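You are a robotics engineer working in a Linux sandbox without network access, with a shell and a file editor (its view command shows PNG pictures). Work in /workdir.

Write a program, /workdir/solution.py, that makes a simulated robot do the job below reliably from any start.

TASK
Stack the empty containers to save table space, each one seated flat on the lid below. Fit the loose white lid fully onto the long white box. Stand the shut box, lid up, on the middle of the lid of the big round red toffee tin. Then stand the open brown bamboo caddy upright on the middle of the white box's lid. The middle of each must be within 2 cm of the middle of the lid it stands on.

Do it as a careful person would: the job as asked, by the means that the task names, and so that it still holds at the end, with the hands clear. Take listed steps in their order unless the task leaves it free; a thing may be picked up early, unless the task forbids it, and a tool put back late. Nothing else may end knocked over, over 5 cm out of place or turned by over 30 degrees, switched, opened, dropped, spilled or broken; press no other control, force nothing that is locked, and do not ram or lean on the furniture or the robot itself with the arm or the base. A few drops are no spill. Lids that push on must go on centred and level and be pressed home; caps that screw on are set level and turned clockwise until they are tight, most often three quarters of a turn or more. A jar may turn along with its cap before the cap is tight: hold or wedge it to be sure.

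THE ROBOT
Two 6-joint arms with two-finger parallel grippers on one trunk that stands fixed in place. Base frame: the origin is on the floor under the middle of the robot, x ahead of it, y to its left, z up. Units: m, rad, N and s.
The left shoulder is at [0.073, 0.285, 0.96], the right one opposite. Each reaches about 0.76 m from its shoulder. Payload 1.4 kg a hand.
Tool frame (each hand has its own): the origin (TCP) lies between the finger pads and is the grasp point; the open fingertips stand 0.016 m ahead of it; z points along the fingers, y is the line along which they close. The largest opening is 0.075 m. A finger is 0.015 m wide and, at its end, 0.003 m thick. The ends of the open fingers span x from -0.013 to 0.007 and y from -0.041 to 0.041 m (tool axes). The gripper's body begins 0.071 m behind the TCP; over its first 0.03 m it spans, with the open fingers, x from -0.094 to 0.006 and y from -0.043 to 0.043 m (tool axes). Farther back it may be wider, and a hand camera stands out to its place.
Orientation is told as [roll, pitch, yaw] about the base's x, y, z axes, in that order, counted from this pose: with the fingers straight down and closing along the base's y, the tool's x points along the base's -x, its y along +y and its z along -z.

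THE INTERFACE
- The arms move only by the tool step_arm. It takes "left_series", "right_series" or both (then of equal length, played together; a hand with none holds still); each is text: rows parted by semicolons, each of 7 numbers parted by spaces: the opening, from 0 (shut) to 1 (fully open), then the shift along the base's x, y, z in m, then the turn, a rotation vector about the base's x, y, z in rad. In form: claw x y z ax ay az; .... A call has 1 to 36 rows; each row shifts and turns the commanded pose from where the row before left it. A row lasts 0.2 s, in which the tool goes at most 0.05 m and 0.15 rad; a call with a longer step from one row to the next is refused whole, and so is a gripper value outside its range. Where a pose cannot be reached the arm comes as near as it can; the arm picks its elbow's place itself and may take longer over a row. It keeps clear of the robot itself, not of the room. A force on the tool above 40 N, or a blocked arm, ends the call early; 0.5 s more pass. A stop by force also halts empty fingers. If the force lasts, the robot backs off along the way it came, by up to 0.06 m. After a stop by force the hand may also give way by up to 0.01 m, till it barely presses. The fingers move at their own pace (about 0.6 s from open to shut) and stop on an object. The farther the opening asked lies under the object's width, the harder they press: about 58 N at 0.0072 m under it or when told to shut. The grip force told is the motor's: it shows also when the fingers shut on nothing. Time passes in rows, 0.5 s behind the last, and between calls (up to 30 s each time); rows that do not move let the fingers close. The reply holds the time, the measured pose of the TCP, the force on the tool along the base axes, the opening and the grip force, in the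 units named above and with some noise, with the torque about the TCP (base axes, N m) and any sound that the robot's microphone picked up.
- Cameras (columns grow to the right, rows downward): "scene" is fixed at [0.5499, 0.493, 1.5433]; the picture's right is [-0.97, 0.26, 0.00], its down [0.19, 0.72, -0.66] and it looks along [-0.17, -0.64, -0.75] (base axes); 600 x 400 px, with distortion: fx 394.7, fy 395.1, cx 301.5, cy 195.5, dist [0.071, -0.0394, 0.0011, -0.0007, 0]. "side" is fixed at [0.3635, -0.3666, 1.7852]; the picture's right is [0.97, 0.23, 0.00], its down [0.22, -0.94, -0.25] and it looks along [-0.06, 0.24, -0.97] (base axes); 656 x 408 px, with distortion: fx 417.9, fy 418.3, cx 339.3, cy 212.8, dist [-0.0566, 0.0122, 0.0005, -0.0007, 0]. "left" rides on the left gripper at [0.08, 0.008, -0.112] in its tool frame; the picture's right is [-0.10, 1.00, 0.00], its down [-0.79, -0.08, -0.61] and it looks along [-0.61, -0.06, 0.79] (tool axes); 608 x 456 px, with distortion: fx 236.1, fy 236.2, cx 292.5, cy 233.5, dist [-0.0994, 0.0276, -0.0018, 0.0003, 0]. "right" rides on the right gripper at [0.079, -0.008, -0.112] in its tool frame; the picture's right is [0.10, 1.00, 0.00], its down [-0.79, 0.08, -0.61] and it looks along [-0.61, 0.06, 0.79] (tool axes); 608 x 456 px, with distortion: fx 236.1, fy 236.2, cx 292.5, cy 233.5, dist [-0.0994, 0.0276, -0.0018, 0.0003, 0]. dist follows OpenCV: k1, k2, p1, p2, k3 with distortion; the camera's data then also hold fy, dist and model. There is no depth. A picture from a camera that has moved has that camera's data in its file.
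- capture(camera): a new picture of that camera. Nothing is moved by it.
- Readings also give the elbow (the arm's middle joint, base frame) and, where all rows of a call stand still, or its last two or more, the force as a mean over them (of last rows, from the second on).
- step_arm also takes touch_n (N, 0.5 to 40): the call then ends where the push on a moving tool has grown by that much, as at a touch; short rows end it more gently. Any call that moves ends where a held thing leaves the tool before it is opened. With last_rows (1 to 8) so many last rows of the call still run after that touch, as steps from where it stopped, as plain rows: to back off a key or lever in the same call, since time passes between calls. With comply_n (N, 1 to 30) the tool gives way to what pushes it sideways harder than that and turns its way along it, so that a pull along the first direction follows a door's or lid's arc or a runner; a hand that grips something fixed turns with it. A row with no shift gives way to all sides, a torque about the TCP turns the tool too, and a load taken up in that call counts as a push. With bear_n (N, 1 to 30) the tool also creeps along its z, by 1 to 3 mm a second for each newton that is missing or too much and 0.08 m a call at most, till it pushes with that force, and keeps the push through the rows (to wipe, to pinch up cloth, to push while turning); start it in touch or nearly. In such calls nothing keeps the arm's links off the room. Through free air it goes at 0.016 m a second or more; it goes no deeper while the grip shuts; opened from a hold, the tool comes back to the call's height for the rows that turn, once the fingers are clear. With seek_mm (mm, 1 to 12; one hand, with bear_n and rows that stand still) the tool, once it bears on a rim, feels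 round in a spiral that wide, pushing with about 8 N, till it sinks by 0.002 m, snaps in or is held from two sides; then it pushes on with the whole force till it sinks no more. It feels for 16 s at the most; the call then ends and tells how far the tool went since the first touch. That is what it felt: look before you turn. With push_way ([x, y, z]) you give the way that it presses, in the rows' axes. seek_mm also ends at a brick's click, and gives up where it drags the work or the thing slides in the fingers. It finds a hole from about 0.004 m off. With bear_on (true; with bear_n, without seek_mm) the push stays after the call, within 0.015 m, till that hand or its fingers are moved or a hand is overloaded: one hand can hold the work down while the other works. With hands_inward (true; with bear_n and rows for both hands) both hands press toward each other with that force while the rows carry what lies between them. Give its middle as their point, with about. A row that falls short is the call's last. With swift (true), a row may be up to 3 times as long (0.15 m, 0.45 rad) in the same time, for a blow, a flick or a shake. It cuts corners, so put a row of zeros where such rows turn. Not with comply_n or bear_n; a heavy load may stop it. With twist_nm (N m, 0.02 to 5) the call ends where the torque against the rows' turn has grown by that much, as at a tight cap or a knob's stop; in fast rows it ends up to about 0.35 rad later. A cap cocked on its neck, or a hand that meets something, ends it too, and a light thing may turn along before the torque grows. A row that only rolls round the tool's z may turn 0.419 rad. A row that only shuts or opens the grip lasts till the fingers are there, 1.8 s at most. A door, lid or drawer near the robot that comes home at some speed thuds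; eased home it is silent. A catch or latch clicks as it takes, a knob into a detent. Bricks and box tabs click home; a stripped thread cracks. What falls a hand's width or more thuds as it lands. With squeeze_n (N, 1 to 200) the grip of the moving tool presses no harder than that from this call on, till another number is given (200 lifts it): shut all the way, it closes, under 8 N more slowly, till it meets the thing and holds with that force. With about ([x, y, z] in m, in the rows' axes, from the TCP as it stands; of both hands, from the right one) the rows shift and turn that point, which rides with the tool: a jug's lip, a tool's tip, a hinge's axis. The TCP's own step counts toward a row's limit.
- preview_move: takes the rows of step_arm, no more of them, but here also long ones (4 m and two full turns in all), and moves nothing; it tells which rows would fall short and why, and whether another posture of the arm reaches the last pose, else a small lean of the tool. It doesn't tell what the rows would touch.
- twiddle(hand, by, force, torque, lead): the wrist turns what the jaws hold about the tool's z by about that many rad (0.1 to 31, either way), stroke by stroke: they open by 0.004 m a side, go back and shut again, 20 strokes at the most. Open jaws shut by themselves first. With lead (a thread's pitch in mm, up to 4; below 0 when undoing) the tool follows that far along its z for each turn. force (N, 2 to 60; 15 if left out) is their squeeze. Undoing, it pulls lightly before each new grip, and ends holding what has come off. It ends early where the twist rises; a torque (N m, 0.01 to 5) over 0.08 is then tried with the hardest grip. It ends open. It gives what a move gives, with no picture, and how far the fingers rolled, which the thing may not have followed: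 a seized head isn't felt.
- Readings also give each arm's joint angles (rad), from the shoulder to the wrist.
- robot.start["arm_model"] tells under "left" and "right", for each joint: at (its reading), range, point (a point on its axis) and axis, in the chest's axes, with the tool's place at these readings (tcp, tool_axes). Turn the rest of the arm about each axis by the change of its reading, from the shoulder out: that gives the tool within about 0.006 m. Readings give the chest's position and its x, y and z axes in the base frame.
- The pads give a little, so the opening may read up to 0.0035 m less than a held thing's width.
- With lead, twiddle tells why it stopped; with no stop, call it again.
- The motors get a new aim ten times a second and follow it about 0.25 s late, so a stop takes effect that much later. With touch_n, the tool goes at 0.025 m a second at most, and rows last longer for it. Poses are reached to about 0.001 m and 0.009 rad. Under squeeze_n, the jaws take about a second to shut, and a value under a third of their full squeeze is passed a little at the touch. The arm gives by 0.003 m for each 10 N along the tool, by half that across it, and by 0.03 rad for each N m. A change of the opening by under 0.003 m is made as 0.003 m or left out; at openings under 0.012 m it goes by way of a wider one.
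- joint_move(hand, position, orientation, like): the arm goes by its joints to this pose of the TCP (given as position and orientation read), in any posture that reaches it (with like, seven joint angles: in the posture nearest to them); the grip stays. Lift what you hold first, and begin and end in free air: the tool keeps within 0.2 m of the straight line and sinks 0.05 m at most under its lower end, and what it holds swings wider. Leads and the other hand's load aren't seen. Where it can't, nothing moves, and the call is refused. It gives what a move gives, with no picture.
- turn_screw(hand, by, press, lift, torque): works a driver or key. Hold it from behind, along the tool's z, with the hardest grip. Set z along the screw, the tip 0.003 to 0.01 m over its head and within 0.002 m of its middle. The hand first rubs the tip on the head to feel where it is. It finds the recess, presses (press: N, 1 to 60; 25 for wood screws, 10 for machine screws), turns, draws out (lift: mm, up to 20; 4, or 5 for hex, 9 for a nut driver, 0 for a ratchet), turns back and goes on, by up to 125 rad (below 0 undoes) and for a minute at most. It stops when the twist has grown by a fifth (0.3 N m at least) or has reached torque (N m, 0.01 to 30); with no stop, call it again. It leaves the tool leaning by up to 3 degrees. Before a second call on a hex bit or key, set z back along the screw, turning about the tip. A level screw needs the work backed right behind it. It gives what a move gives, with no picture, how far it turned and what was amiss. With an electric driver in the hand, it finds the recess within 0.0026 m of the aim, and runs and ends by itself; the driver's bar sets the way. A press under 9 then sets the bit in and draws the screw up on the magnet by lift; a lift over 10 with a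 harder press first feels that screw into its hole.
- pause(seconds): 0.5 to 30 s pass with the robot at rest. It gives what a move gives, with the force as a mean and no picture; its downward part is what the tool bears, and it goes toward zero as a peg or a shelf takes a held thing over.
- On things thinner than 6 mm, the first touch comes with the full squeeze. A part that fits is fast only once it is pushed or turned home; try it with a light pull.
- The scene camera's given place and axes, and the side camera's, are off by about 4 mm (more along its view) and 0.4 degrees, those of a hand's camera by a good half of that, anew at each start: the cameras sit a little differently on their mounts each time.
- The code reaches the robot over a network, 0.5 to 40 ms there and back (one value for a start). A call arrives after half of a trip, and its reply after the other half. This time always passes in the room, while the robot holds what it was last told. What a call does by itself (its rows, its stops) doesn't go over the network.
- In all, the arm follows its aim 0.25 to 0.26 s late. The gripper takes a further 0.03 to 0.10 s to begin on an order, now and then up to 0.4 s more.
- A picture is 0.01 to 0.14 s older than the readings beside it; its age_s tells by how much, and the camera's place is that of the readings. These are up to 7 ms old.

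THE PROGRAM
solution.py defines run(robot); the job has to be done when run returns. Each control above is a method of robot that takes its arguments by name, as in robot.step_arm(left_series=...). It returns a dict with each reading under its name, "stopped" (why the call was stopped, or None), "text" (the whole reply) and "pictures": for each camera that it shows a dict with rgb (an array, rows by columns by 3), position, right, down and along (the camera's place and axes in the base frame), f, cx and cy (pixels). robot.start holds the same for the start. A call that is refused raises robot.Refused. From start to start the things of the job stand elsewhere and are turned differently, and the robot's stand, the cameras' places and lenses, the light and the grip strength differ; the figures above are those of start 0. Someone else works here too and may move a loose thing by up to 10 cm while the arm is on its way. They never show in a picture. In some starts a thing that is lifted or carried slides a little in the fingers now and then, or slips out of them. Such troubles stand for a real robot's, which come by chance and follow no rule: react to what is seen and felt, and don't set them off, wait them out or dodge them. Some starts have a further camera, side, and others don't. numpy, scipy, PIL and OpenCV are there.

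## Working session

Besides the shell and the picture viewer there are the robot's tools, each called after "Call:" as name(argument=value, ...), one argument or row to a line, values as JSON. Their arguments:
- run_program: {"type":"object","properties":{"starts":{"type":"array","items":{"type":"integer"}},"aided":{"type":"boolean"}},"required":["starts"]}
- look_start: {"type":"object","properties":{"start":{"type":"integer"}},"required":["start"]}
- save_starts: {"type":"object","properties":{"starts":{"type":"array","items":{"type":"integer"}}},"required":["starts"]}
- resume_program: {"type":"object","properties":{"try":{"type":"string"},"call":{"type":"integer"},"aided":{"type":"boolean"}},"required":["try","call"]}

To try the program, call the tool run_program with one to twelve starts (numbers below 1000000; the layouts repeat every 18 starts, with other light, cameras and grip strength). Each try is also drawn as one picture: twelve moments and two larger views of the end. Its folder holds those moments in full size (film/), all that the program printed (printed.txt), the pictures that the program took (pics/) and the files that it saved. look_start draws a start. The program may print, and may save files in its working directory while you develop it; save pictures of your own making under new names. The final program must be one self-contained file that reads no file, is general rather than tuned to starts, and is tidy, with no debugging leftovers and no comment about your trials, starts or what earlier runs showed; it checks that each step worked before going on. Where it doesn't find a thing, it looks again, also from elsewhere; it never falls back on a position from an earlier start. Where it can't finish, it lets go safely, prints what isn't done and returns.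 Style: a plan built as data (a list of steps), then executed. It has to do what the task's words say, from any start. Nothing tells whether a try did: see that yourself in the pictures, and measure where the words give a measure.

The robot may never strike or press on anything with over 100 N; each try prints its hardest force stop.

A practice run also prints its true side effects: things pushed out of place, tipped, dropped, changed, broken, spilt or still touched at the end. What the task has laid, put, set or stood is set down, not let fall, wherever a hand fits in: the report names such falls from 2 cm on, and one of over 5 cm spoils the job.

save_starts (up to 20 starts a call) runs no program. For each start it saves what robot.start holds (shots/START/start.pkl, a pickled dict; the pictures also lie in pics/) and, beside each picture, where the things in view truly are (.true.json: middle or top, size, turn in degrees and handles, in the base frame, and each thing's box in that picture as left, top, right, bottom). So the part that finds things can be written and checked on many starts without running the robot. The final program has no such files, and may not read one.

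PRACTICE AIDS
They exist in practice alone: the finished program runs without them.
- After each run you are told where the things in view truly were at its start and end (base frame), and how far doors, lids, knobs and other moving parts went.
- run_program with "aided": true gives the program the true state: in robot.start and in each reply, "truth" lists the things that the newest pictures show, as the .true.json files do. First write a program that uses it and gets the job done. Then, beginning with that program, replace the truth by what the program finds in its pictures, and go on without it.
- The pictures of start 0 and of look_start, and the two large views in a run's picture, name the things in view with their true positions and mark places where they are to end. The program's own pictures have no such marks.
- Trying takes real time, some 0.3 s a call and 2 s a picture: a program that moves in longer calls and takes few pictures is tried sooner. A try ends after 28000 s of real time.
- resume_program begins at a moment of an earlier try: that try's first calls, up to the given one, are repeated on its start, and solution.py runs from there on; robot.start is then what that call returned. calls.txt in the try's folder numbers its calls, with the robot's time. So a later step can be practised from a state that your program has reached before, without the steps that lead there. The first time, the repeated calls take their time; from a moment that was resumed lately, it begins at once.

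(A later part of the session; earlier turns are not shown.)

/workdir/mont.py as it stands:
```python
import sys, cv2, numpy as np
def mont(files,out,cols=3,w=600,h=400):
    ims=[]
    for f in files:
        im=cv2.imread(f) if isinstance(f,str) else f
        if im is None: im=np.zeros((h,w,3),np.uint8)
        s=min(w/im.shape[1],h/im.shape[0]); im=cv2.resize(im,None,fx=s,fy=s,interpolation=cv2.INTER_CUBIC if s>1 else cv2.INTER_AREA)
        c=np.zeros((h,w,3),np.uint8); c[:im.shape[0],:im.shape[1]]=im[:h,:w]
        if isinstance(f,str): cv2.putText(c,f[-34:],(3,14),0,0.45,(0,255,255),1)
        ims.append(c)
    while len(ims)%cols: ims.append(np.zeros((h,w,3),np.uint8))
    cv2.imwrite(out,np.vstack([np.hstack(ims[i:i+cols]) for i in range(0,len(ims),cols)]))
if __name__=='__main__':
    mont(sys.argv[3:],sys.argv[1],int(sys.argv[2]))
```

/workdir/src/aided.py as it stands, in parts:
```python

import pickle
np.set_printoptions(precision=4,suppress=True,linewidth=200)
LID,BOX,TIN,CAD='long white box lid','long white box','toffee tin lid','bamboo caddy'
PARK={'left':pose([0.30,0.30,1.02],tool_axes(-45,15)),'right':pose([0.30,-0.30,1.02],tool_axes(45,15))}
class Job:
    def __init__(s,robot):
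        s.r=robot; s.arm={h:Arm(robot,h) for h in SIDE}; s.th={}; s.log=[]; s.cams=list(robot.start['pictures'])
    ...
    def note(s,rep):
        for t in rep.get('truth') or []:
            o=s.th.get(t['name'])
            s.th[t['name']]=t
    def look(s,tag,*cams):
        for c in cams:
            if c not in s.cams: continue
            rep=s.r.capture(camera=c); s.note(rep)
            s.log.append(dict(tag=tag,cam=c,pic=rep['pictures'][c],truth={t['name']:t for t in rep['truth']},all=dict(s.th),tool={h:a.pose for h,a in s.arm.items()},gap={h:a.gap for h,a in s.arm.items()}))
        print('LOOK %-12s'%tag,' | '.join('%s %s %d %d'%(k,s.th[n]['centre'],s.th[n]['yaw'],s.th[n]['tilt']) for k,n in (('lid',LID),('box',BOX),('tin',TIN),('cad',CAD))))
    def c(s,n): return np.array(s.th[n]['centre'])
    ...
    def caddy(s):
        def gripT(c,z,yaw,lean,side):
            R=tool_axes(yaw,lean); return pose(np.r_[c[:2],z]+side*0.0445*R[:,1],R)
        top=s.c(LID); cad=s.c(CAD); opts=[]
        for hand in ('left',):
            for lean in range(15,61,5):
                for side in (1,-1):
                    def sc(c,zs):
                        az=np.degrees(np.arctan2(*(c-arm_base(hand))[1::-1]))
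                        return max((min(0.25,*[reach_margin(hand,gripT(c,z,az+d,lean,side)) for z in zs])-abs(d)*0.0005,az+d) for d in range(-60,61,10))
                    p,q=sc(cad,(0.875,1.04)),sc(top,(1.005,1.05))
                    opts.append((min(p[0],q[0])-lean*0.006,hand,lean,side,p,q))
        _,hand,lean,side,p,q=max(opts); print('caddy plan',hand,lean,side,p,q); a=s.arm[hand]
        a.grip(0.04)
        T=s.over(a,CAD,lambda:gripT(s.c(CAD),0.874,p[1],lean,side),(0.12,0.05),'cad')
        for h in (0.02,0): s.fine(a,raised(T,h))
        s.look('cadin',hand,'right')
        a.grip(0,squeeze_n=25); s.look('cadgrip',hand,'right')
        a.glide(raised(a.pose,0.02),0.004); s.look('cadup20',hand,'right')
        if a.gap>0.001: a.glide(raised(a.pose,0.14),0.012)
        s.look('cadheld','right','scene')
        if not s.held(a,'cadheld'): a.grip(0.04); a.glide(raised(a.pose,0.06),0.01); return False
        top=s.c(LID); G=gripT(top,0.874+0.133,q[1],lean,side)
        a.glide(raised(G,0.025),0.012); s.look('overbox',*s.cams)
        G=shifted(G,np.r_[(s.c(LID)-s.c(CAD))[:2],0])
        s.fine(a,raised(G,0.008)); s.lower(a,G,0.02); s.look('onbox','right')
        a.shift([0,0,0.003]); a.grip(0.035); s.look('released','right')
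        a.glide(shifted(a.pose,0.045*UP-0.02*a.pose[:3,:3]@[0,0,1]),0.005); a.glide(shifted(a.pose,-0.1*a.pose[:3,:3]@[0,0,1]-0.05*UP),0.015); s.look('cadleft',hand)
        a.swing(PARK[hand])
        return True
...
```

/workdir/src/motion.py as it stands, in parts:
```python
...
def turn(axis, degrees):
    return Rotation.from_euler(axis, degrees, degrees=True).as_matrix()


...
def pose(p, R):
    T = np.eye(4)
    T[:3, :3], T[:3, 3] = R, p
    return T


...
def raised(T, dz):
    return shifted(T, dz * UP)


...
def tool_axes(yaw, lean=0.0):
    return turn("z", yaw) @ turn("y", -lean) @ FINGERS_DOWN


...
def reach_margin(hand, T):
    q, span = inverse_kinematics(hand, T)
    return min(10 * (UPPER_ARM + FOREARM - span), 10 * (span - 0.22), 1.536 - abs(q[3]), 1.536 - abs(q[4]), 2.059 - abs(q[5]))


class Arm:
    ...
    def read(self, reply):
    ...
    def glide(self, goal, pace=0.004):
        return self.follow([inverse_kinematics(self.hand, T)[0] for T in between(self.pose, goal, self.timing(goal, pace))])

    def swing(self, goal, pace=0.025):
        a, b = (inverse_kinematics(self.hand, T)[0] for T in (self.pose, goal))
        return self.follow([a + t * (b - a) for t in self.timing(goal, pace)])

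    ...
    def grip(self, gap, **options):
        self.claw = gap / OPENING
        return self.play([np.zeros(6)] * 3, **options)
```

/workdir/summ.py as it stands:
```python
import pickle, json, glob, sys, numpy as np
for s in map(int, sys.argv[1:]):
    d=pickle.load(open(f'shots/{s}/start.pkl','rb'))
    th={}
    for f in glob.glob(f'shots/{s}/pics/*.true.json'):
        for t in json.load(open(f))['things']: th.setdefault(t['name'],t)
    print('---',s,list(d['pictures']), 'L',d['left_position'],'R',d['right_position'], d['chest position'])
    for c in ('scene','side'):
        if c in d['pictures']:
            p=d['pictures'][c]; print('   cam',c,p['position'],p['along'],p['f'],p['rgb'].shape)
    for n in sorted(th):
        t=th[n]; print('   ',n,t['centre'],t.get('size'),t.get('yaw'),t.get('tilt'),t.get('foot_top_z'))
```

Call:
resume_program(
  try="009_start1",
  call=90,
  aided=true,
)

```text
start 1: the program ran to its end; ended at 150 s after 34 calls; force stops 0; side effects: caddy tipped; caddy was dropped, not set down; picture: runs/010_start1/film.png
truly, at the start (base frame, m): long white box middle [0.503, -0.249, 0.776], turned -90.0 degrees; toffee tin lid middle [0.55, 0.0, 0.82], turned -90.0 degrees; bamboo caddy middle [0.512, 0.248, 0.818], turned 90.0 degrees; long white box lid middle [0.37, -0.18, 0.759], turned -90.0 degrees; toffee tin middle [0.55, 0.0, 0.788], turned -90.0 degrees; postal scale tare button middle [0.594, -0.435, 0.769], slid to -0.0 (shut 0.0, open 0.002); postal scale middle [0.68, -0.38, 0.759], turned -90.0 degrees
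truly, at the end (base frame, m): long white box middle [0.552, -0.003, 0.855], turned -149.0 degrees; toffee tin lid middle [0.55, 0.0, 0.82], turned -90.0 degrees; bamboo caddy middle [0.607, 0.464, 0.797], turned 162.0 degrees; long white box lid middle [0.552, -0.003, 0.874], turned -149.0 degrees; tiny string bell clapper middle [0.7, 0.211, 0.755], turned to 0.1 degrees (shut -26.0, open 26.0); brass turtle middle [0.683, 0.411, 0.757], turned -50.0 degrees; tiny string bell middle [0.713, 0.204, 0.761], turned to 0.1 degrees (shut 0.0, open 360.0); toffee tin middle [0.55, 0.0, 0.788], turned -90.0 degrees; tiny chain bell middle [0.725, 0.067, 0.756], turned to 0.0 degrees (shut 0.0, open 360.0); large poly bag middle [0.669, 0.554, 0.752]; small string bell middle [0.84, 0.265, 0.764], turned to -3.0 degrees (shut 0.0, open 360.0); iron frog figurine middle [0.798, 0.54, 0.767], turned -120.0 degrees; postal scale tare button middle [0.594, -0.435, 0.769], slid to -0.0 (shut 0.0, open 0.002); ribbed bell middle [0.855, 0.097, 0.766], turned -42.0 degrees; mini cow bell clip jaw middle [0.854, 0.051, 0.793], turned to -0.0 degrees (shut 0.0, open 32.0); ring top bell middle [0.883, 0.108, 0.774], turned -63.0 degrees
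truly, parts that move: postal scale tare button slides from 0 (shut) to 2 (open) mm: -0 at the start, -0 to -0 on the way, -0 at the end; small chain bell turns from 0 (shut) to 360 (open) degrees: -0.2 at the start, -0.2 to -0.2 on the way, -0.2 at the end; tiny chain bell turns from 0 (shut) to 360 (open) degrees: 0 at the start, 0 to 0 on the way, 0 at the end; medium chain bell turns from 0 (shut) to 360 (open) degrees: -1.3 at the start, -1.3 to -1.3 on the way, -1.3 at the end; large chain bell turns from 0 (shut) to 360 (open) degrees: 0.3 at the start, 0.3 to 0.3 on the way, 0.3 at the end; tiny string bell turns from 0 (shut) to 360 (open) degrees: 0.1 at the start, 0.1 to 0.1 on the way, 0.1 at the end; mini cow bell clip jaw turns from 0 (shut) to 32 (open) degrees: -0 at the start, -0 to -0 on the way, -0 at the end; mini cow bell clip jaw turns from 0 (shut) to 32 (open) degrees: -0 at the start, -0 to -0 on the way, -0 at the end
lean 45 depth 5.3 sq 25 fw 0: grip tilt 1 yaw 89 rel [ -1. -45. -61.] gap 0.0063 |up tilt 1 yaw 89 rel [ -2. -44. -62.] gap 0.0063 |carried tilt 8 yaw 91 rel [  7. -42. -62.] gap 0.0056 |  None
lean 45 depth 3.5 sq 10 fw 0: grip tilt 0 yaw 97 rel [ -1. -43. -64.] gap 0.0067 |up tilt 2 yaw 97 rel [ -3. -42. -66.] gap 0.0065 |carried tilt 89 yaw 162 rel [  61.  181. -104.] gap 0.0000 | heard: thud None
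```

```bash
cd /workdir && cat > k3.py <<'EOF'
exec(open('src/motion.py').read())
def gripT(c,z,yaw,lean,side):
    R=tool_axes(yaw,lean); return pose(np.r_[c[:2],z]+side*0.0435*R[:,1],R)
for tin in [(0.5,0),(0.55,0),(0.6,0),(0.5,-0.05),(0.55,-0.05),(0.6,-0.05),(0.6,0.05)]:
    out=[]
    for hand in ('left','right'):
        best=None
        for al in range(0,70,2):
            c=[(min(reach_margin(hand,gripT(np.array(tin),z,yaw,al*sg,side)) for z in (1.009,1.03)),yaw,al*sg,side) for yaw in range(-180,180,6) for sg in (1,-1) for side in (1,-1)]
            b=max(c)
            if b[0]>0.04: best=b;break
        out.append((hand,np.round(best,2)))
    print(tin,out)
EOF
python k3.py; python summ.py $(seq 0 17) | grep -E "caddy|tin lid" | awk '{print}' | cut -c1-60 | paste - - 
```

```text
(0.5, 0) [('left', array([ 6.00e-02, -1.56e+02, -2.40e+01, -1.00e+00])), ('right', array([ 6.00e-02,  1.56e+02, -2.40e+01,  1.00e+00]))]
(0.55, 0) [('left', array([ 6.0e-02,  9.0e+01, -3.4e+01,  1.0e+00])), ('right', array([ 6.0e-02, -9.0e+01, -3.4e+01, -1.0e+00]))]
(0.6, 0) [('left', array([  0.1, -12. ,  50. ,   1. ])), ('right', array([ 0.1, 12. , 50. , -1. ]))]
(0.5, -0.05) [('left', array([ 9.00e-02, -1.56e+02, -3.60e+01, -1.00e+00])), ('right', array([ 7.0e-02,  1.5e+02, -2.0e+01,  1.0e+00]))]
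(0.55, -0.05) [('left', array([  0.07, -54.  ,  46.  ,  -1.  ])), ('right', array([ 5.0e-02, -9.0e+01, -3.2e+01, -1.0e+00]))]
(0.6, -0.05) [('left', array([ 4.0e-02, -4.8e+01,  5.4e+01, -1.0e+00])), ('right', array([ 5.0e-02, -9.6e+01, -4.2e+01, -1.0e+00]))]
(0.6, 0.05) [('left', array([ 5.0e-02,  9.6e+01, -4.2e+01,  1.0e+00])), ('right', array([4.0e-02, 4.8e+01, 5.4e+01, 1.0e+00]))]
    bamboo caddy [0.456, 0.225, 0.818] [0.092, 0.092, 0.136]	    toffee tin lid [0.5, -0.05, 0.82] [0.19, 0.19, 0.018] -9
    bamboo caddy [0.512, 0.248, 0.818] [0.092, 0.092, 0.136]	    toffee tin lid [0.55, 0.0, 0.82] [0.19, 0.19, 0.018] -90
    bamboo caddy [0.406, 0.175, 0.818] [0.092, 0.092, 0.136]	    toffee tin lid [0.55, -0.05, 0.82] [0.19, 0.19, 0.018] -
    bamboo caddy [0.423, 0.258, 0.818] [0.092, 0.092, 0.136]	    toffee tin lid [0.55, 0.05, 0.82] [0.19, 0.19, 0.018] -9
    bamboo caddy [0.396, 0.131, 0.818] [0.092, 0.092, 0.136]	    toffee tin lid [0.6, -0.05, 0.82] [0.19, 0.19, 0.018] -9
    bamboo caddy [0.531, 0.211, 0.818] [0.092, 0.092, 0.136]	    toffee tin lid [0.55, 0.0, 0.82] [0.19, 0.19, 0.018] -90
    bamboo caddy [0.449, 0.288, 0.818] [0.092, 0.092, 0.136]	    toffee tin lid [0.5, 0.05, 0.82] [0.19, 0.19, 0.018] -90
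    bamboo caddy [0.353, 0.187, 0.818] [0.092, 0.092, 0.136]	    toffee tin lid [0.55, -0.05, 0.82] [0.19, 0.19, 0.018] -
    bamboo caddy [0.369, 0.261, 0.818] [0.092, 0.092, 0.136]	    toffee tin lid [0.55, 0.0, 0.82] [0.19, 0.19, 0.018] -90
    bamboo caddy [0.371, 0.204, 0.818] [0.092, 0.092, 0.136]	    toffee tin lid [0.55, 0.05, 0.82] [0.19, 0.19, 0.018] -9
    bamboo caddy [0.387, 0.165, 0.818] [0.092, 0.092, 0.136]	    toffee tin lid [0.55, 0.0, 0.82] [0.19, 0.19, 0.018] -90
    bamboo caddy [0.387, 0.233, 0.818] [0.092, 0.092, 0.136]	    toffee tin lid [0.55, 0.05, 0.82] [0.19, 0.19, 0.018] -9
    bamboo caddy [0.442, 0.254, 0.818] [0.092, 0.092, 0.136]	    toffee tin lid [0.5, 0.0, 0.82] [0.19, 0.19, 0.018] -90.
    bamboo caddy [0.334, 0.088, 0.818] [0.092, 0.092, 0.136]	    toffee tin lid [0.55, -0.05, 0.82] [0.19, 0.19, 0.018] -
    bamboo caddy [0.556, 0.181, 0.818] [0.092, 0.092, 0.136]	    toffee tin lid [0.6, 0.0, 0.82] [0.19, 0.19, 0.018] -90.
    bamboo caddy [0.424, 0.198, 0.818] [0.092, 0.092, 0.136]	    toffee tin lid [0.55, 0.0, 0.82] [0.19, 0.19, 0.018] -90
    bamboo caddy [0.488, 0.331, 0.818] [0.092, 0.092, 0.136]	    toffee tin lid [0.55, 0.05, 0.82] [0.19, 0.19, 0.018] -9
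    bamboo caddy [0.544, 0.176, 0.818] [0.092, 0.092, 0.136]	    toffee tin lid [0.55, -0.05, 0.82] [0.19, 0.19, 0.018] -
```

```bash
cd /workdir && cat > src/e8.py <<'EOF'

def run(robot):
    j=Job(robot); a=j.arm['left']; j.cams=['left','scene','right','side']
    def st(tag):
        j.note(robot.capture(camera='left')); t=j.th[CAD]; d=np.array(t['centre'])-a.pose[:3,3]
        return '%s T%d y%d %s g%.1f |'%(tag,t['tilt'],t['yaw'],np.round(d@turn('z',yaw)*1e3).astype(int),a.gap*1e3)
    yaw=-6; j.note(robot.capture(camera='scene')); a.grip(0.04)
    for lean,depth,sq,fw in TRIALS:
        c=j.c(CAD); R=tool_axes(yaw,lean); T=pose(np.r_[c[:2],0.886-depth*1e-3]+0.0435*R[:,1]+turn('z',yaw)@[fw*1e-3,0,0],R)
        a.swing(raised(T,0.05)); a.glide(raised(T,0.02)); a.glide(raised(T,0.002)); out='L%d d%.1f sq%d fw%d: '%(lean,886-a.pose[2,3]*1e3,sq,fw)
        a.grip(0,squeeze_n=sq); out+=st('grip'); G=a.pose.copy()
        a.glide(raised(G,0.02)); out+=st('up')
        a.read(robot.pause(seconds=6)); out+=st('6s')
        a.glide(pose(G[:3,3]+[0.03,0.08,0.025],turn('z',15)@G[:3,:3]),0.012); a.glide(raised(G,0.02),0.012); out+=st('moved')
        print(out,a.heard,a.stopped or '',a.reply['left_grip_force'])
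        a.glide(raised(G,0.003)); a.grip(0.04); a.glide(raised(G,0.05)); st('')
        if j.th[CAD]['tilt']>3: break
TRIALS=[(50,5,25,0),(50,5,58,0),(50,0,58,0),(50,10,58,5),(50,18,58,5),(50,25,58,10),(50,25,25,10),(35,10,58,0),(35,20,58,0)]
EOF
cat src/motion.py src/aided.py src/e8.py > solution.py
```

```text
(no output)
```

Call:
resume_program(
  try="009_start1",
  call=90,
  aided=true,
)

```text
start 1: the program ran to its end; ended at 324 s after 146 calls; force stops 0; side effects: none; picture: runs/011_start1/film.png
truly, at the start (base frame, m): long white box middle [0.503, -0.249, 0.776], turned -90.0 degrees; toffee tin lid middle [0.55, 0.0, 0.82], turned -90.0 degrees; bamboo caddy middle [0.512, 0.248, 0.818], turned 90.0 degrees; long white box lid middle [0.37, -0.18, 0.759], turned -90.0 degrees; toffee tin middle [0.55, 0.0, 0.788], turned -90.0 degrees; postal scale tare button middle [0.594, -0.435, 0.769], slid to -0.0 (shut 0.0, open 0.002); postal scale middle [0.68, -0.38, 0.759], turned -90.0 degrees
truly, at the end (base frame, m): long white box middle [0.552, -0.003, 0.855], turned -149.0 degrees; toffee tin lid middle [0.55, 0.0, 0.82], turned -90.0 degrees; bamboo caddy middle [0.599, 0.263, 0.818], turned 145.0 degrees; long white box lid middle [0.552, -0.003, 0.874], turned -149.0 degrees; brass turtle middle [0.683, 0.411, 0.757], turned -50.0 degrees; tiny string bell middle [0.713, 0.204, 0.761], turned to 0.1 degrees (shut 0.0, open 360.0); small string bell middle [0.84, 0.265, 0.764], turned to -3.0 degrees (shut 0.0, open 360.0); large poly bag middle [0.663, 0.544, 0.752]; tiny chain bell middle [0.725, 0.067, 0.756], turned to 0.0 degrees (shut 0.0, open 360.0); toffee tin middle [0.55, 0.0, 0.788], turned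 -90.0 degrees; iron frog figurine middle [0.798, 0.54, 0.767], turned -120.0 degrees; ribbed bell middle [0.855, 0.097, 0.766], turned -42.0 degrees; totem pole bell middle [0.917, 0.149, 0.802], turned -69.0 degrees; ring top bell middle [0.883, 0.108, 0.774], turned -63.0 degrees; mini cow bell clip jaw middle [0.854, 0.051, 0.793], turned to -0.0 degrees (shut 0.0, open 32.0); mini cow bell clip middle [0.859, 0.052, 0.787], turned to -0.6 degrees (shut -55.0, open 55.0)
truly, parts that move: postal scale tare button slides from 0 (shut) to 2 (open) mm: -0 at the start, -0 to -0 on the way, -0 at the end; tiny string bell turns from 0 (shut) to 360 (open) degrees: 0.1 at the start, 0.1 to 0.1 on the way, 0.1 at the end; tiny chain bell turns from 0 (shut) to 360 (open) degrees: 0 at the start, 0 to 0 on the way, 0 at the end; small string bell turns from 0 (shut) to 360 (open) degrees: -3 at the start, -3 to -3 on the way, -3 at the end; mini cow bell clip jaw turns from 0 (shut) to 32 (open) degrees: -0 at the start, -0 to -0 on the way, -0 at the end; small chain bell turns from 0 (shut) to 360 (open) degrees: -0.2 at the start, -0.2 to -0.2 on the way, -0.2 at the end; medium string bell turns from 0 (shut) to 360 (open) degrees: -0.1 at the start, -0.1 to -0.1 on the way, -0.1 at the end; mini cow bell clip turns from -55 (shut) to 55 (open) degrees: -0.6 at the start, -0.6 to -0.6 on the way, -0.6 at the end
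L50 d6.4 sq25 fw0: grip T1 y88 [ -1 -43 -61] g7.3 |up T1 y89 [ -3 -42 -62] g7.0 |6s T0 y89 [ -2 -42 -62] g6.9 |moved T1 y89 [  0 -42 -63] g6.9 |   33.0
L50 d3.1 sq58 fw0: grip T0 y95 [ -1 -43 -65] g6.5 |up T1 y95 [ -2 -41 -67] g6.5 |6s T1 y95 [ -2 -41 -67] g6.3 |moved T4 y96 [  5 -38 -69] g5.8 |   53.8
L50 d-1.5 sq58 fw0: grip T0 y99 [  1 -41 -70] g6.1 |up T1 y99 [ -1 -41 -71] g6.0 |6s T1 y99 [  0 -40 -72] g6.0 |moved T2 y99 [  1 -40 -72] g6.0 |   54.0
L50 d11.0 sq58 fw5: grip T1 y98 [ -5 -40 -55] g8.5 |up T1 y97 [ -6 -40 -56] g8.5 |6s T1 y97 [ -6 -40 -56] g8.5 |moved T1 y98 [ -5 -39 -57] g8.5 |   53.9
L50 d17.2 sq58 fw5: grip T0 y99 [ -8 -40 -51] g9.9 |up T1 y99 [ -9 -41 -52] g9.7 |6s T1 y99 [ -9 -41 -52] g9.7 |moved T1 y100 [ -7 -39 -52] g9.7 |   54.1
L50 d23.4 sq58 fw10: grip T1 y104 [-11 -39 -44] g13.2 |up T1 y105 [-10 -39 -46] g12.4 |6s T16 y113 [  8 -45 -42] g7.0 |moved T18 y113 [  9 -45 -42] g6.9 |   53.8
L50 d26.6 sq25 fw10: grip T4 y133 [ -8 -39 -40] g13.3 |up T3 y133 [ -8 -39 -41] g12.4 |6s T3 y133 [ -9 -40 -41] g12.4 |moved T5 y134 [ -7 -40 -42] g12.4 |   23.1
L35 d7.1 sq58 fw0: grip T1 y138 [  1 -44 -60] g5.7 |up T2 y138 [ -1 -45 -61] g5.7 |6s T2 y138 [ -1 -45 -61] g5.7 |moved T1 y139 [  1 -42 -62] g5.7 |   53.7
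L35 d17.5 sq58 fw0: grip T1 y136 [ -3 -43 -48] g6.7 |up T2 y136 [ -3 -43 -50] g6.7 |6s T2 y136 [ -3 -43 -50] g6.7 |moved T4 y138 [  3 -43 -51] g6.0 |   53.9
```

```bash
cd /workdir && P=runs/009_start1/pics && python mont.py view/a.png 3 $P/005_right.png $P/006_left.png $P/009_right.png $P/011_right.png $P/023_right.png $P/026_right.png $P/030_right.png $P/054_right.png $P/073_right.png $P/087_right.png $P/089_right.png $P/104_right.png
```

```text
(no output)
```

View /workdir/view/a.png

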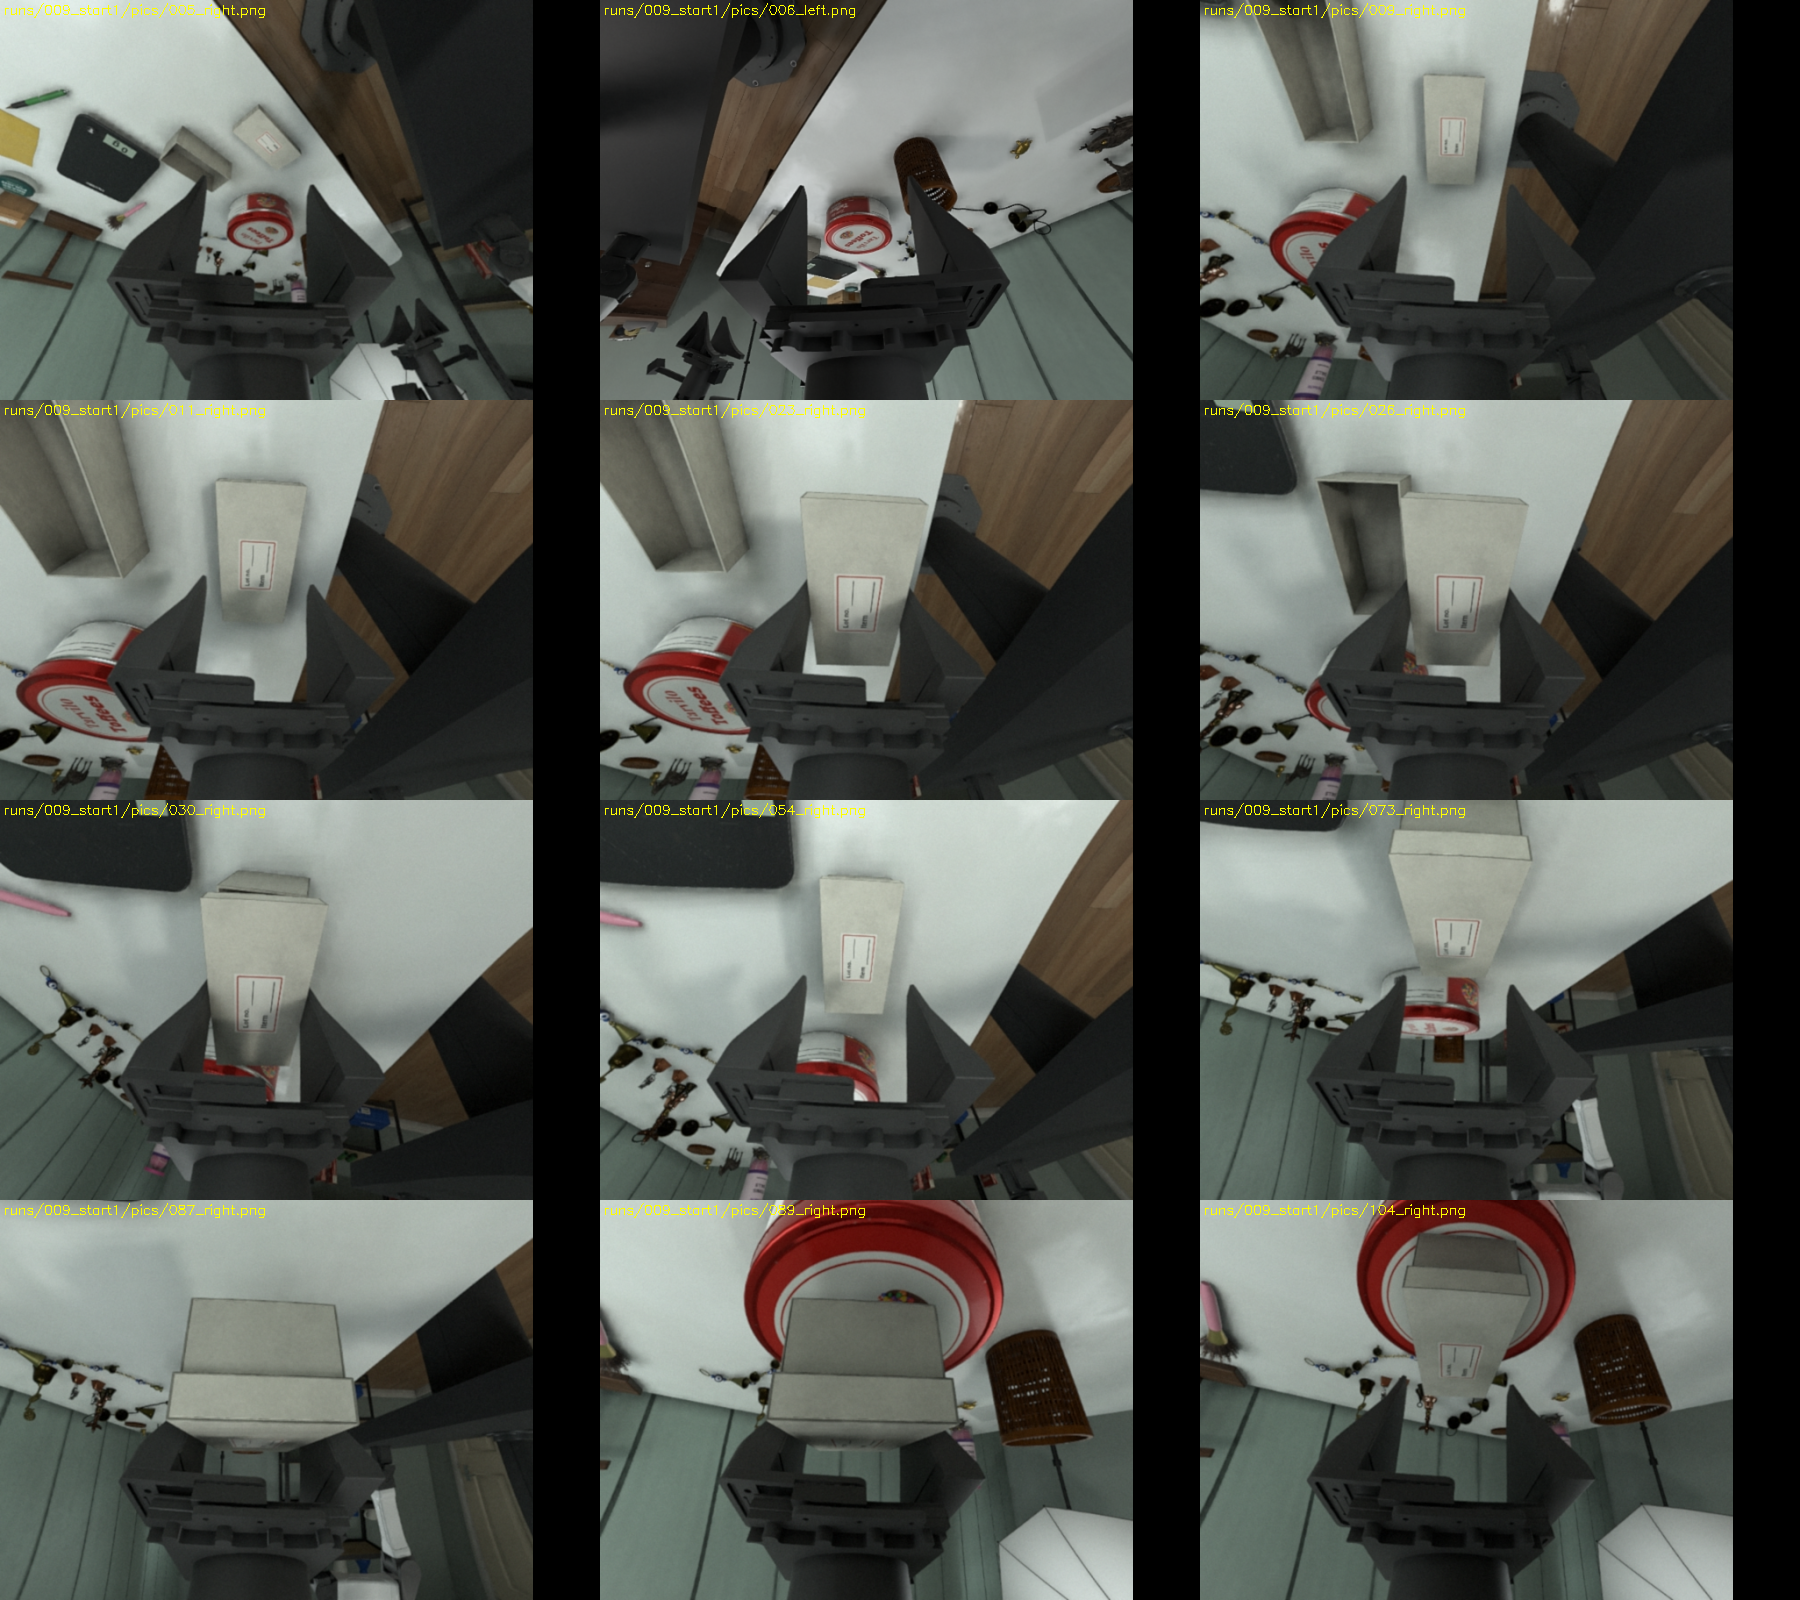

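```bash
cd /workdir && python - <<'EOF'
s=open('src/aided.py').read()
s=s.replace("import pickle\n","import pickle\n_tr=open('trace.txt','w')\ndef print(*a):\n    _tr.write(' '.join(map(str,a))+'\\n'); _tr.flush()\n",1)
s=s.replace("return max((min(0.25,*[reach_margin(hand,gripT(c,z,az+d,lean,side)) for z in zs])-abs(d)*0.0005,az+d) for d in range(-60,61,10))","return max((min(0.1,*[reach_margin(hand,gripT(c,z,az+d,lean,side)) for z in zs])-abs(d)*0.0002,az+d) for d in range(-60,61,10))")
s=s.replace("p,q=sc(cad,(0.875,1.04)),sc(top,(1.005,1.05))","p,q=sc(cad,(0.88,1.04)),sc(top,(1.012,1.04))")
s=s.replace("-lean*0.006,hand","-lean*0.002,hand")
s=s.replace("gripT(s.c(CAD),0.874,p[1]","gripT(s.c(CAD),0.882,p[1]").replace("a.grip(0,squeeze_n=25)","a.grip(0,squeeze_n=200)").replace("G=gripT(top,0.874+0.133,","G=gripT(top,0.881+0.133,").replace("side*0.0445","side*0.0435")
s=s.replace("s.look('cadin',hand,'right')","s.look('cadin',hand)").replace("s.look('cadgrip',hand,'right')","s.look('cadgrip',hand)").replace("s.look('cadup20',hand,'right')","s.look('cadup20',hand)")
s=s.replace("s.look('onbox','right')","s.look('onbox',hand)").replace("s.look('released','right')","s.look('released',hand)")
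s=s.replace("print('LOOK %-12s'%tag,","print('LOOK %-9s %5.1f'%(tag,max(a.reply['clock'] for a in s.arm.values())),")
open('src/aided.py','w').write(s)
EOF
cat src/motion.py src/aided.py > solution.py
```

```text
(no output)
```

Call:
run_program(
  starts=[2,3,4,5,6,7],
  aided=true,
)

```text
start 2: the program ran to its end; ended at 150 s after 129 calls; force stops 0; side effects: caddy was dropped, not set down; picture: runs/012_start2/film.png
truly, at the start (base frame, m): long white box middle [0.447, -0.397, 0.776], turned -90.0 degrees; toffee tin lid middle [0.55, -0.05, 0.82], turned -90.0 degrees; bamboo caddy middle [0.406, 0.175, 0.818], turned 65.0 degrees; long white box lid middle [0.37, -0.23, 0.759], turned -90.0 degrees; toffee tin middle [0.55, -0.05, 0.788], turned -90.0 degrees; postal scale tare button middle [0.594, -0.485, 0.769], slid to -0.0 (shut 0.0, open 0.002); postal scale middle [0.68, -0.43, 0.759], turned -90.0 degrees; pen middle [0.615, -0.575, 0.755], turned -30.0 degrees
truly, at the end (base frame, m): long white box middle [0.553, -0.045, 0.855], turned -149.0 degrees; toffee tin lid middle [0.548, -0.05, 0.82], turned -90.0 degrees; bamboo caddy middle [0.413, -0.24, 0.836], turned 54.0 degrees; long white box lid middle [0.424, -0.221, 0.759], turned -93.0 degrees; postal scale tare button middle [0.594, -0.485, 0.769], slid to -0.0 (shut 0.0, open 0.002); toffee tin middle [0.548, -0.05, 0.788], turned -90.0 degrees
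truly, parts that move: postal scale tare button slides from 0 (shut) to 2 (open) mm: -0 at the start, -0 to -0 on the way, -0 at the end; small chain bell clapper turns from -26 (shut) to 26 (open) degrees: 0 at the start, 0 to 0 on the way, 0 at the end; tiny chain bell turns from 0 (shut) to 360 (open) degrees: 0 at the start, 0 to 0 on the way, 0 at the end; small chain bell turns from 0 (shut) to 360 (open) degrees: -0.2 at the start, -0.2 to -0.2 on the way, -0.2 at the end; tiny string bell turns from 0 (shut) to 360 (open) degrees: 0.1 at the start, 0.1 to 0.1 on the way, 0.1 at the end; medium chain bell clapper turns from -25 (shut) to 25 (open) degrees: 0 at the start, 0 to 0 on the way, 0 at the end; mini cow bell clip jaw turns from 0 (shut) to 32 (open) degrees: -0 at the start, -0 to -0 on the way, -0 at the end; mini cow bell clip turns from -55 (shut) to 55 (open) degrees: -0.6 at the start, -0.6 to -0.6 on the way, -0.6 at the end

start 3: the program ran to its end; ended at 138 s after 132 calls; force stops 0; side effects: none; picture: runs/012_start3/film.png
truly, at the start (base frame, m): long white box middle [0.481, -0.217, 0.776], turned -90.0 degrees; toffee tin lid middle [0.55, 0.05, 0.82], turned -90.0 degrees; bamboo caddy middle [0.423, 0.258, 0.818], turned 166.0 degrees; long white box lid middle [0.37, -0.13, 0.759], turned -90.0 degrees; toffee tin middle [0.55, 0.05, 0.788], turned -90.0 degrees; postal scale tare button middle [0.594, -0.385, 0.769], slid to -0.0 (shut 0.0, open 0.002); postal scale middle [0.68, -0.33, 0.759], turned -90.0 degrees; pen middle [0.615, -0.475, 0.755], turned -30.0 degrees
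truly, at the end (base frame, m): long white box middle [0.551, 0.051, 0.855], turned -144.0 degrees; toffee tin lid middle [0.55, 0.05, 0.82], turned -90.0 degrees; bamboo caddy middle [0.55, 0.046, 0.951], turned 144.0 degrees; long white box lid middle [0.551, 0.051, 0.874], turned -144.0 degrees; postal scale tare button middle [0.594, -0.385, 0.769], slid to -0.0 (shut 0.0, open 0.002); toffee tin middle [0.55, 0.05, 0.788], turned -90.0 degrees; pen middle [0.615, -0.475, 0.755], turned -30.0 degrees
truly, parts that move: postal scale tare button slides from 0 (shut) to 2 (open) mm: -0 at the start, -0 to -0 on the way, -0 at the end; small chain bell clapper turns from -26 (shut) to 26 (open) degrees: 0 at the start, 0 to 0 on the way, 0 at the end; tiny chain bell turns from 0 (shut) to 360 (open) degrees: 0 at the start, 0 to 0 on the way, 0 at the end; small chain bell turns from 0 (shut) to 360 (open) degrees: -0.2 at the start, -0.2 to -0.2 on the way, -0.2 at the end; medium chain bell clapper turns from -25 (shut) to 25 (open) degrees: 0 at the start, 0 to 0 on the way, 0 at the end; medium chain bell turns from 0 (shut) to 360 (open) degrees: -1.3 at the start, -1.3 to -1.3 on the way, -1.3 at the end; tiny string bell turns from 0 (shut) to 360 (open) degrees: 0.1 at the start, 0.1 to 0.1 on the way, 0.1 at the end; mini cow bell clip jaw turns from 0 (shut) to 32 (open) degrees: -0 at the start, -0 to -0 on the way, -0 at the end

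start 4: the program ran to its end; ended at 136 s after 135 calls; force stops 0; side effects: cookie tin was pushed out of place; picture: runs/012_start4/film.png
truly, at the start (base frame, m): long white box middle [0.57, -0.34, 0.776], turned -90.0 degrees; toffee tin lid middle [0.6, -0.05, 0.82], turned -90.0 degrees; bamboo caddy middle [0.396, 0.131, 0.818], turned -172.0 degrees; long white box lid middle [0.42, -0.23, 0.759], turned -90.0 degrees; toffee tin middle [0.6, -0.05, 0.788], turned -90.0 degrees
truly, at the end (base frame, m): long white box middle [0.622, -0.002, 0.855], turned -155.0 degrees; toffee tin lid middle [0.619, 0.013, 0.82], turned -88.0 degrees; bamboo caddy middle [0.623, -0.006, 0.952], turned -135.0 degrees; long white box lid middle [0.621, -0.002, 0.875], turned -155.0 degrees
truly, parts that move: postal scale tare button slides from 0 (shut) to 2 (open) mm: -0 at the start, -0 to -0 on the way, -0 at the end; small chain bell clapper turns from -26 (shut) to 26 (open) degrees: 0 at the start, 0 to 0 on the way, 0 at the end; small chain bell turns from 0 (shut) to 360 (open) degrees: -0.2 at the start, -0.2 to -0.2 on the way, -0.2 at the end; tiny chain bell turns from 0 (shut) to 360 (open) degrees: 0 at the start, 0 to 0 on the way, 0 at the end; medium chain bell clapper turns from -25 (shut) to 25 (open) degrees: 0 at the start, 0 to 0 on the way, 0 at the end; medium chain bell turns from 0 (shut) to 360 (open) degrees: -1.3 at the start, -1.3 to -1.3 on the way, -1.3 at the end; tiny string bell turns from 0 (shut) to 360 (open) degrees: 0.1 at the start, 0.1 to 0.1 on the way, 0.1 at the end; mini cow bell clip jaw turns from 0 (shut) to 32 (open) degrees: -0 at the start, -0 to -0 on the way, -0 at the end

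start 5: the program ran to its end; ended at 173 s after 149 calls; force stops 0; side effects: cookie tin was pushed out of place; caddy was dropped, not set down; long box was dropped, not set down; long white box was let fall 6 cm into its place; picture: runs/012_start5/film.png
truly, at the start (base frame, m): long white box middle [0.494, -0.354, 0.776], turned -90.0 degrees; toffee tin lid middle [0.55, 0.0, 0.82], turned -90.0 degrees; bamboo caddy middle [0.531, 0.211, 0.818], turned -15.0 degrees; long white box lid middle [0.37, -0.18, 0.759], turned -90.0 degrees; toffee tin middle [0.55, 0.0, 0.788], turned -90.0 degrees
truly, at the end (base frame, m): long white box middle [0.553, -0.077, 0.776], turned -143.0 degrees; toffee tin lid middle [0.591, 0.149, 0.82], turned -92.0 degrees; bamboo caddy middle [0.485, 0.058, 0.831], turned -21.0 degrees; long white box lid middle [0.512, 0.004, 0.759], turned -168.0 degrees; toffee tin middle [0.591, 0.149, 0.788], turned -92.0 degrees; postal scale tare button middle [0.594, -0.435, 0.769], slid to -0.0 (shut 0.0, open 0.002)
truly, parts that move: postal scale tare button slides from 0 (shut) to 2 (open) mm: -0 at the start, -0 to -0 on the way, -0 at the end; small chain bell clapper turns from -26 (shut) to 26 (open) degrees: 0 at the start, 0 to 0 on the way, 0 at the end; small chain bell turns from 0 (shut) to 360 (open) degrees: -0.2 at the start, -0.2 to -0.2 on the way, -0.2 at the end; tiny chain bell turns from 0 (shut) to 360 (open) degrees: 0 at the start, 0 to 0 on the way, 0 at the end; medium chain bell clapper turns from -25 (shut) to 25 (open) degrees: 0 at the start, 0 to 0 on the way, 0 at the end; tiny string bell turns from 0 (shut) to 360 (open) degrees: 0.1 at the start, 0.1 to 0.1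 on the way, 0.1 at the end; mini cow bell clip jaw turns from 0 (shut) to 32 (open) degrees: -0 at the start, -0 to -0 on the way, -0 at the end; medium chain bell turns from 0 (shut) to 360 (open) degrees: -1.3 at the start, -1.3 to -1.3 on the way, -1.3 at the end

start 6: the program ran to its end; ended at 144 s after 136 calls; force stops 0; side effects: none; picture: runs/012_start6/film.png
truly, at the start (base frame, m): long white box middle [0.42, -0.246, 0.776], turned -90.0 degrees; toffee tin lid middle [0.5, 0.05, 0.82], turned -90.0 degrees; bamboo caddy middle [0.449, 0.288, 0.818], turned -97.0 degrees; long white box lid middle [0.32, -0.13, 0.759], turned -90.0 degrees; toffee tin middle [0.5, 0.05, 0.788], turned -90.0 degrees; postal scale tare button middle [0.544, -0.385, 0.769], slid to -0.0 (shut 0.0, open 0.002); postal scale middle [0.63, -0.33, 0.759], turned -90.0 degrees; pen middle [0.565, -0.475, 0.755], turned -30.0 degrees; tiny chain bell middle [0.675, 0.117, 0.756], turned to 0.0 degrees (shut 0.0, open 360.0); tiny string bell middle [0.663, 0.254, 0.761], turned to 0.1 degrees (shut 0.0, open 360.0)
truly, at the end (base frame, m): long white box middle [0.506, 0.045, 0.855], turned -142.0 degrees; toffee tin lid middle [0.501, 0.052, 0.82], turned -90.0 degrees; bamboo caddy middle [0.504, 0.036, 0.951], turned -126.0 degrees; long white box lid middle [0.506, 0.045, 0.874], turned -142.0 degrees; postal scale tare button middle [0.544, -0.385, 0.769], slid to -0.0 (shut 0.0, open 0.002); toffee tin middle [0.501, 0.052, 0.788], turned -90.0 degrees; pen middle [0.565, -0.475, 0.755], turned -30.0 degrees; postal scale middle [0.63, -0.33, 0.759], turned -90.0 degrees
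truly, parts that move: postal scale tare button slides from 0 (shut) to 2 (open) mm: -0 at the start, -0 to -0 on the way, -0 at the end; tiny chain bell turns from 0 (shut) to 360 (open) degrees: 0 at the start, 0 to 0 on the way, 0 at the end; tiny string bell turns from 0 (shut) to 360 (open) degrees: 0.1 at the start, 0.1 to 0.1 on the way, 0.1 at the end; small chain bell clapper turns from -26 (shut) to 26 (open) degrees: 0 at the start, 0 to 0 on the way, 0 at the end; small chain bell turns from 0 (shut) to 360 (open) degrees: -0.2 at the start, -0.2 to -0.2 on the way, -0.2 at the end; medium chain bell clapper turns from -25 (shut) to 25 (open) degrees: 0 at the start, 0 to 0 on the way, 0 at the end; medium chain bell turns from 0 (shut) to 360 (open) degrees: -1.3 at the start, -1.3 to -1.3 on the way, -1.3 at the end; mini cow bell clip jaw turns from 0 (shut) to 32 (open) degrees: -0 at the start, -0 to -0 on the way, -0 at the end

start 7: the program ran to its end; ended at 183 s after 161 calls; force stops 0; side effects: none; picture: runs/012_start7/film.png
truly, at the start (base frame, m): long white box middle [0.449, -0.323, 0.776], turned -90.0 degrees; toffee tin lid middle [0.55, -0.05, 0.82], turned -90.0 degrees; bamboo caddy middle [0.353, 0.187, 0.818], turned -145.0 degrees; long white box lid middle [0.37, -0.23, 0.759], turned -90.0 degrees; toffee tin middle [0.55, -0.05, 0.788], turned -90.0 degrees
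truly, at the end (base frame, m): long white box middle [0.546, -0.058, 0.855], turned -150.0 degrees; toffee tin lid middle [0.55, -0.05, 0.82], turned -90.0 degrees; bamboo caddy middle [0.562, -0.065, 0.951], turned -125.0 degrees; long white box lid middle [0.546, -0.058, 0.874], turned -150.0 degrees; postal scale tare button middle [0.594, -0.485, 0.769], slid to -0.0 (shut 0.0, open 0.002); toffee tin middle [0.55, -0.05, 0.788], turned -90.0 degrees
truly, parts that move: postal scale tare button slides from 0 (shut) to 2 (open) mm: -0 at the start, -0 to -0 on the way, -0 at the end; small chain bell clapper turns from -26 (shut) to 26 (open) degrees: 0 at the start, 0 to 0 on the way, 0 at the end; tiny chain bell turns from 0 (shut) to 360 (open) degrees: 0 at the start, 0 to 0 on the way, 0 at the end; small chain bell turns from 0 (shut) to 360 (open) degrees: -0.2 at the start, -0.2 to -0.2 on the way, -0.2 at the end; medium chain bell clapper turns from -25 (shut) to 25 (open) degrees: 0 at the start, 0 to 0 on the way, 0 at the end; medium chain bell turns from 0 (shut) to 360 (open) degrees: -1.3 at the start, -1.3 to -1.3 on the way, -1.3 at the end; tiny string bell turns from 0 (shut) to 360 (open) degrees: 0.1 at the start, 0.1 to 0.1 on the way, 0.1 at the end; mini cow bell clip jaw turns from 0 (shut) to 32 (open) degrees: -0 at the start, -0 to -0 on the way, -0 at the end
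```

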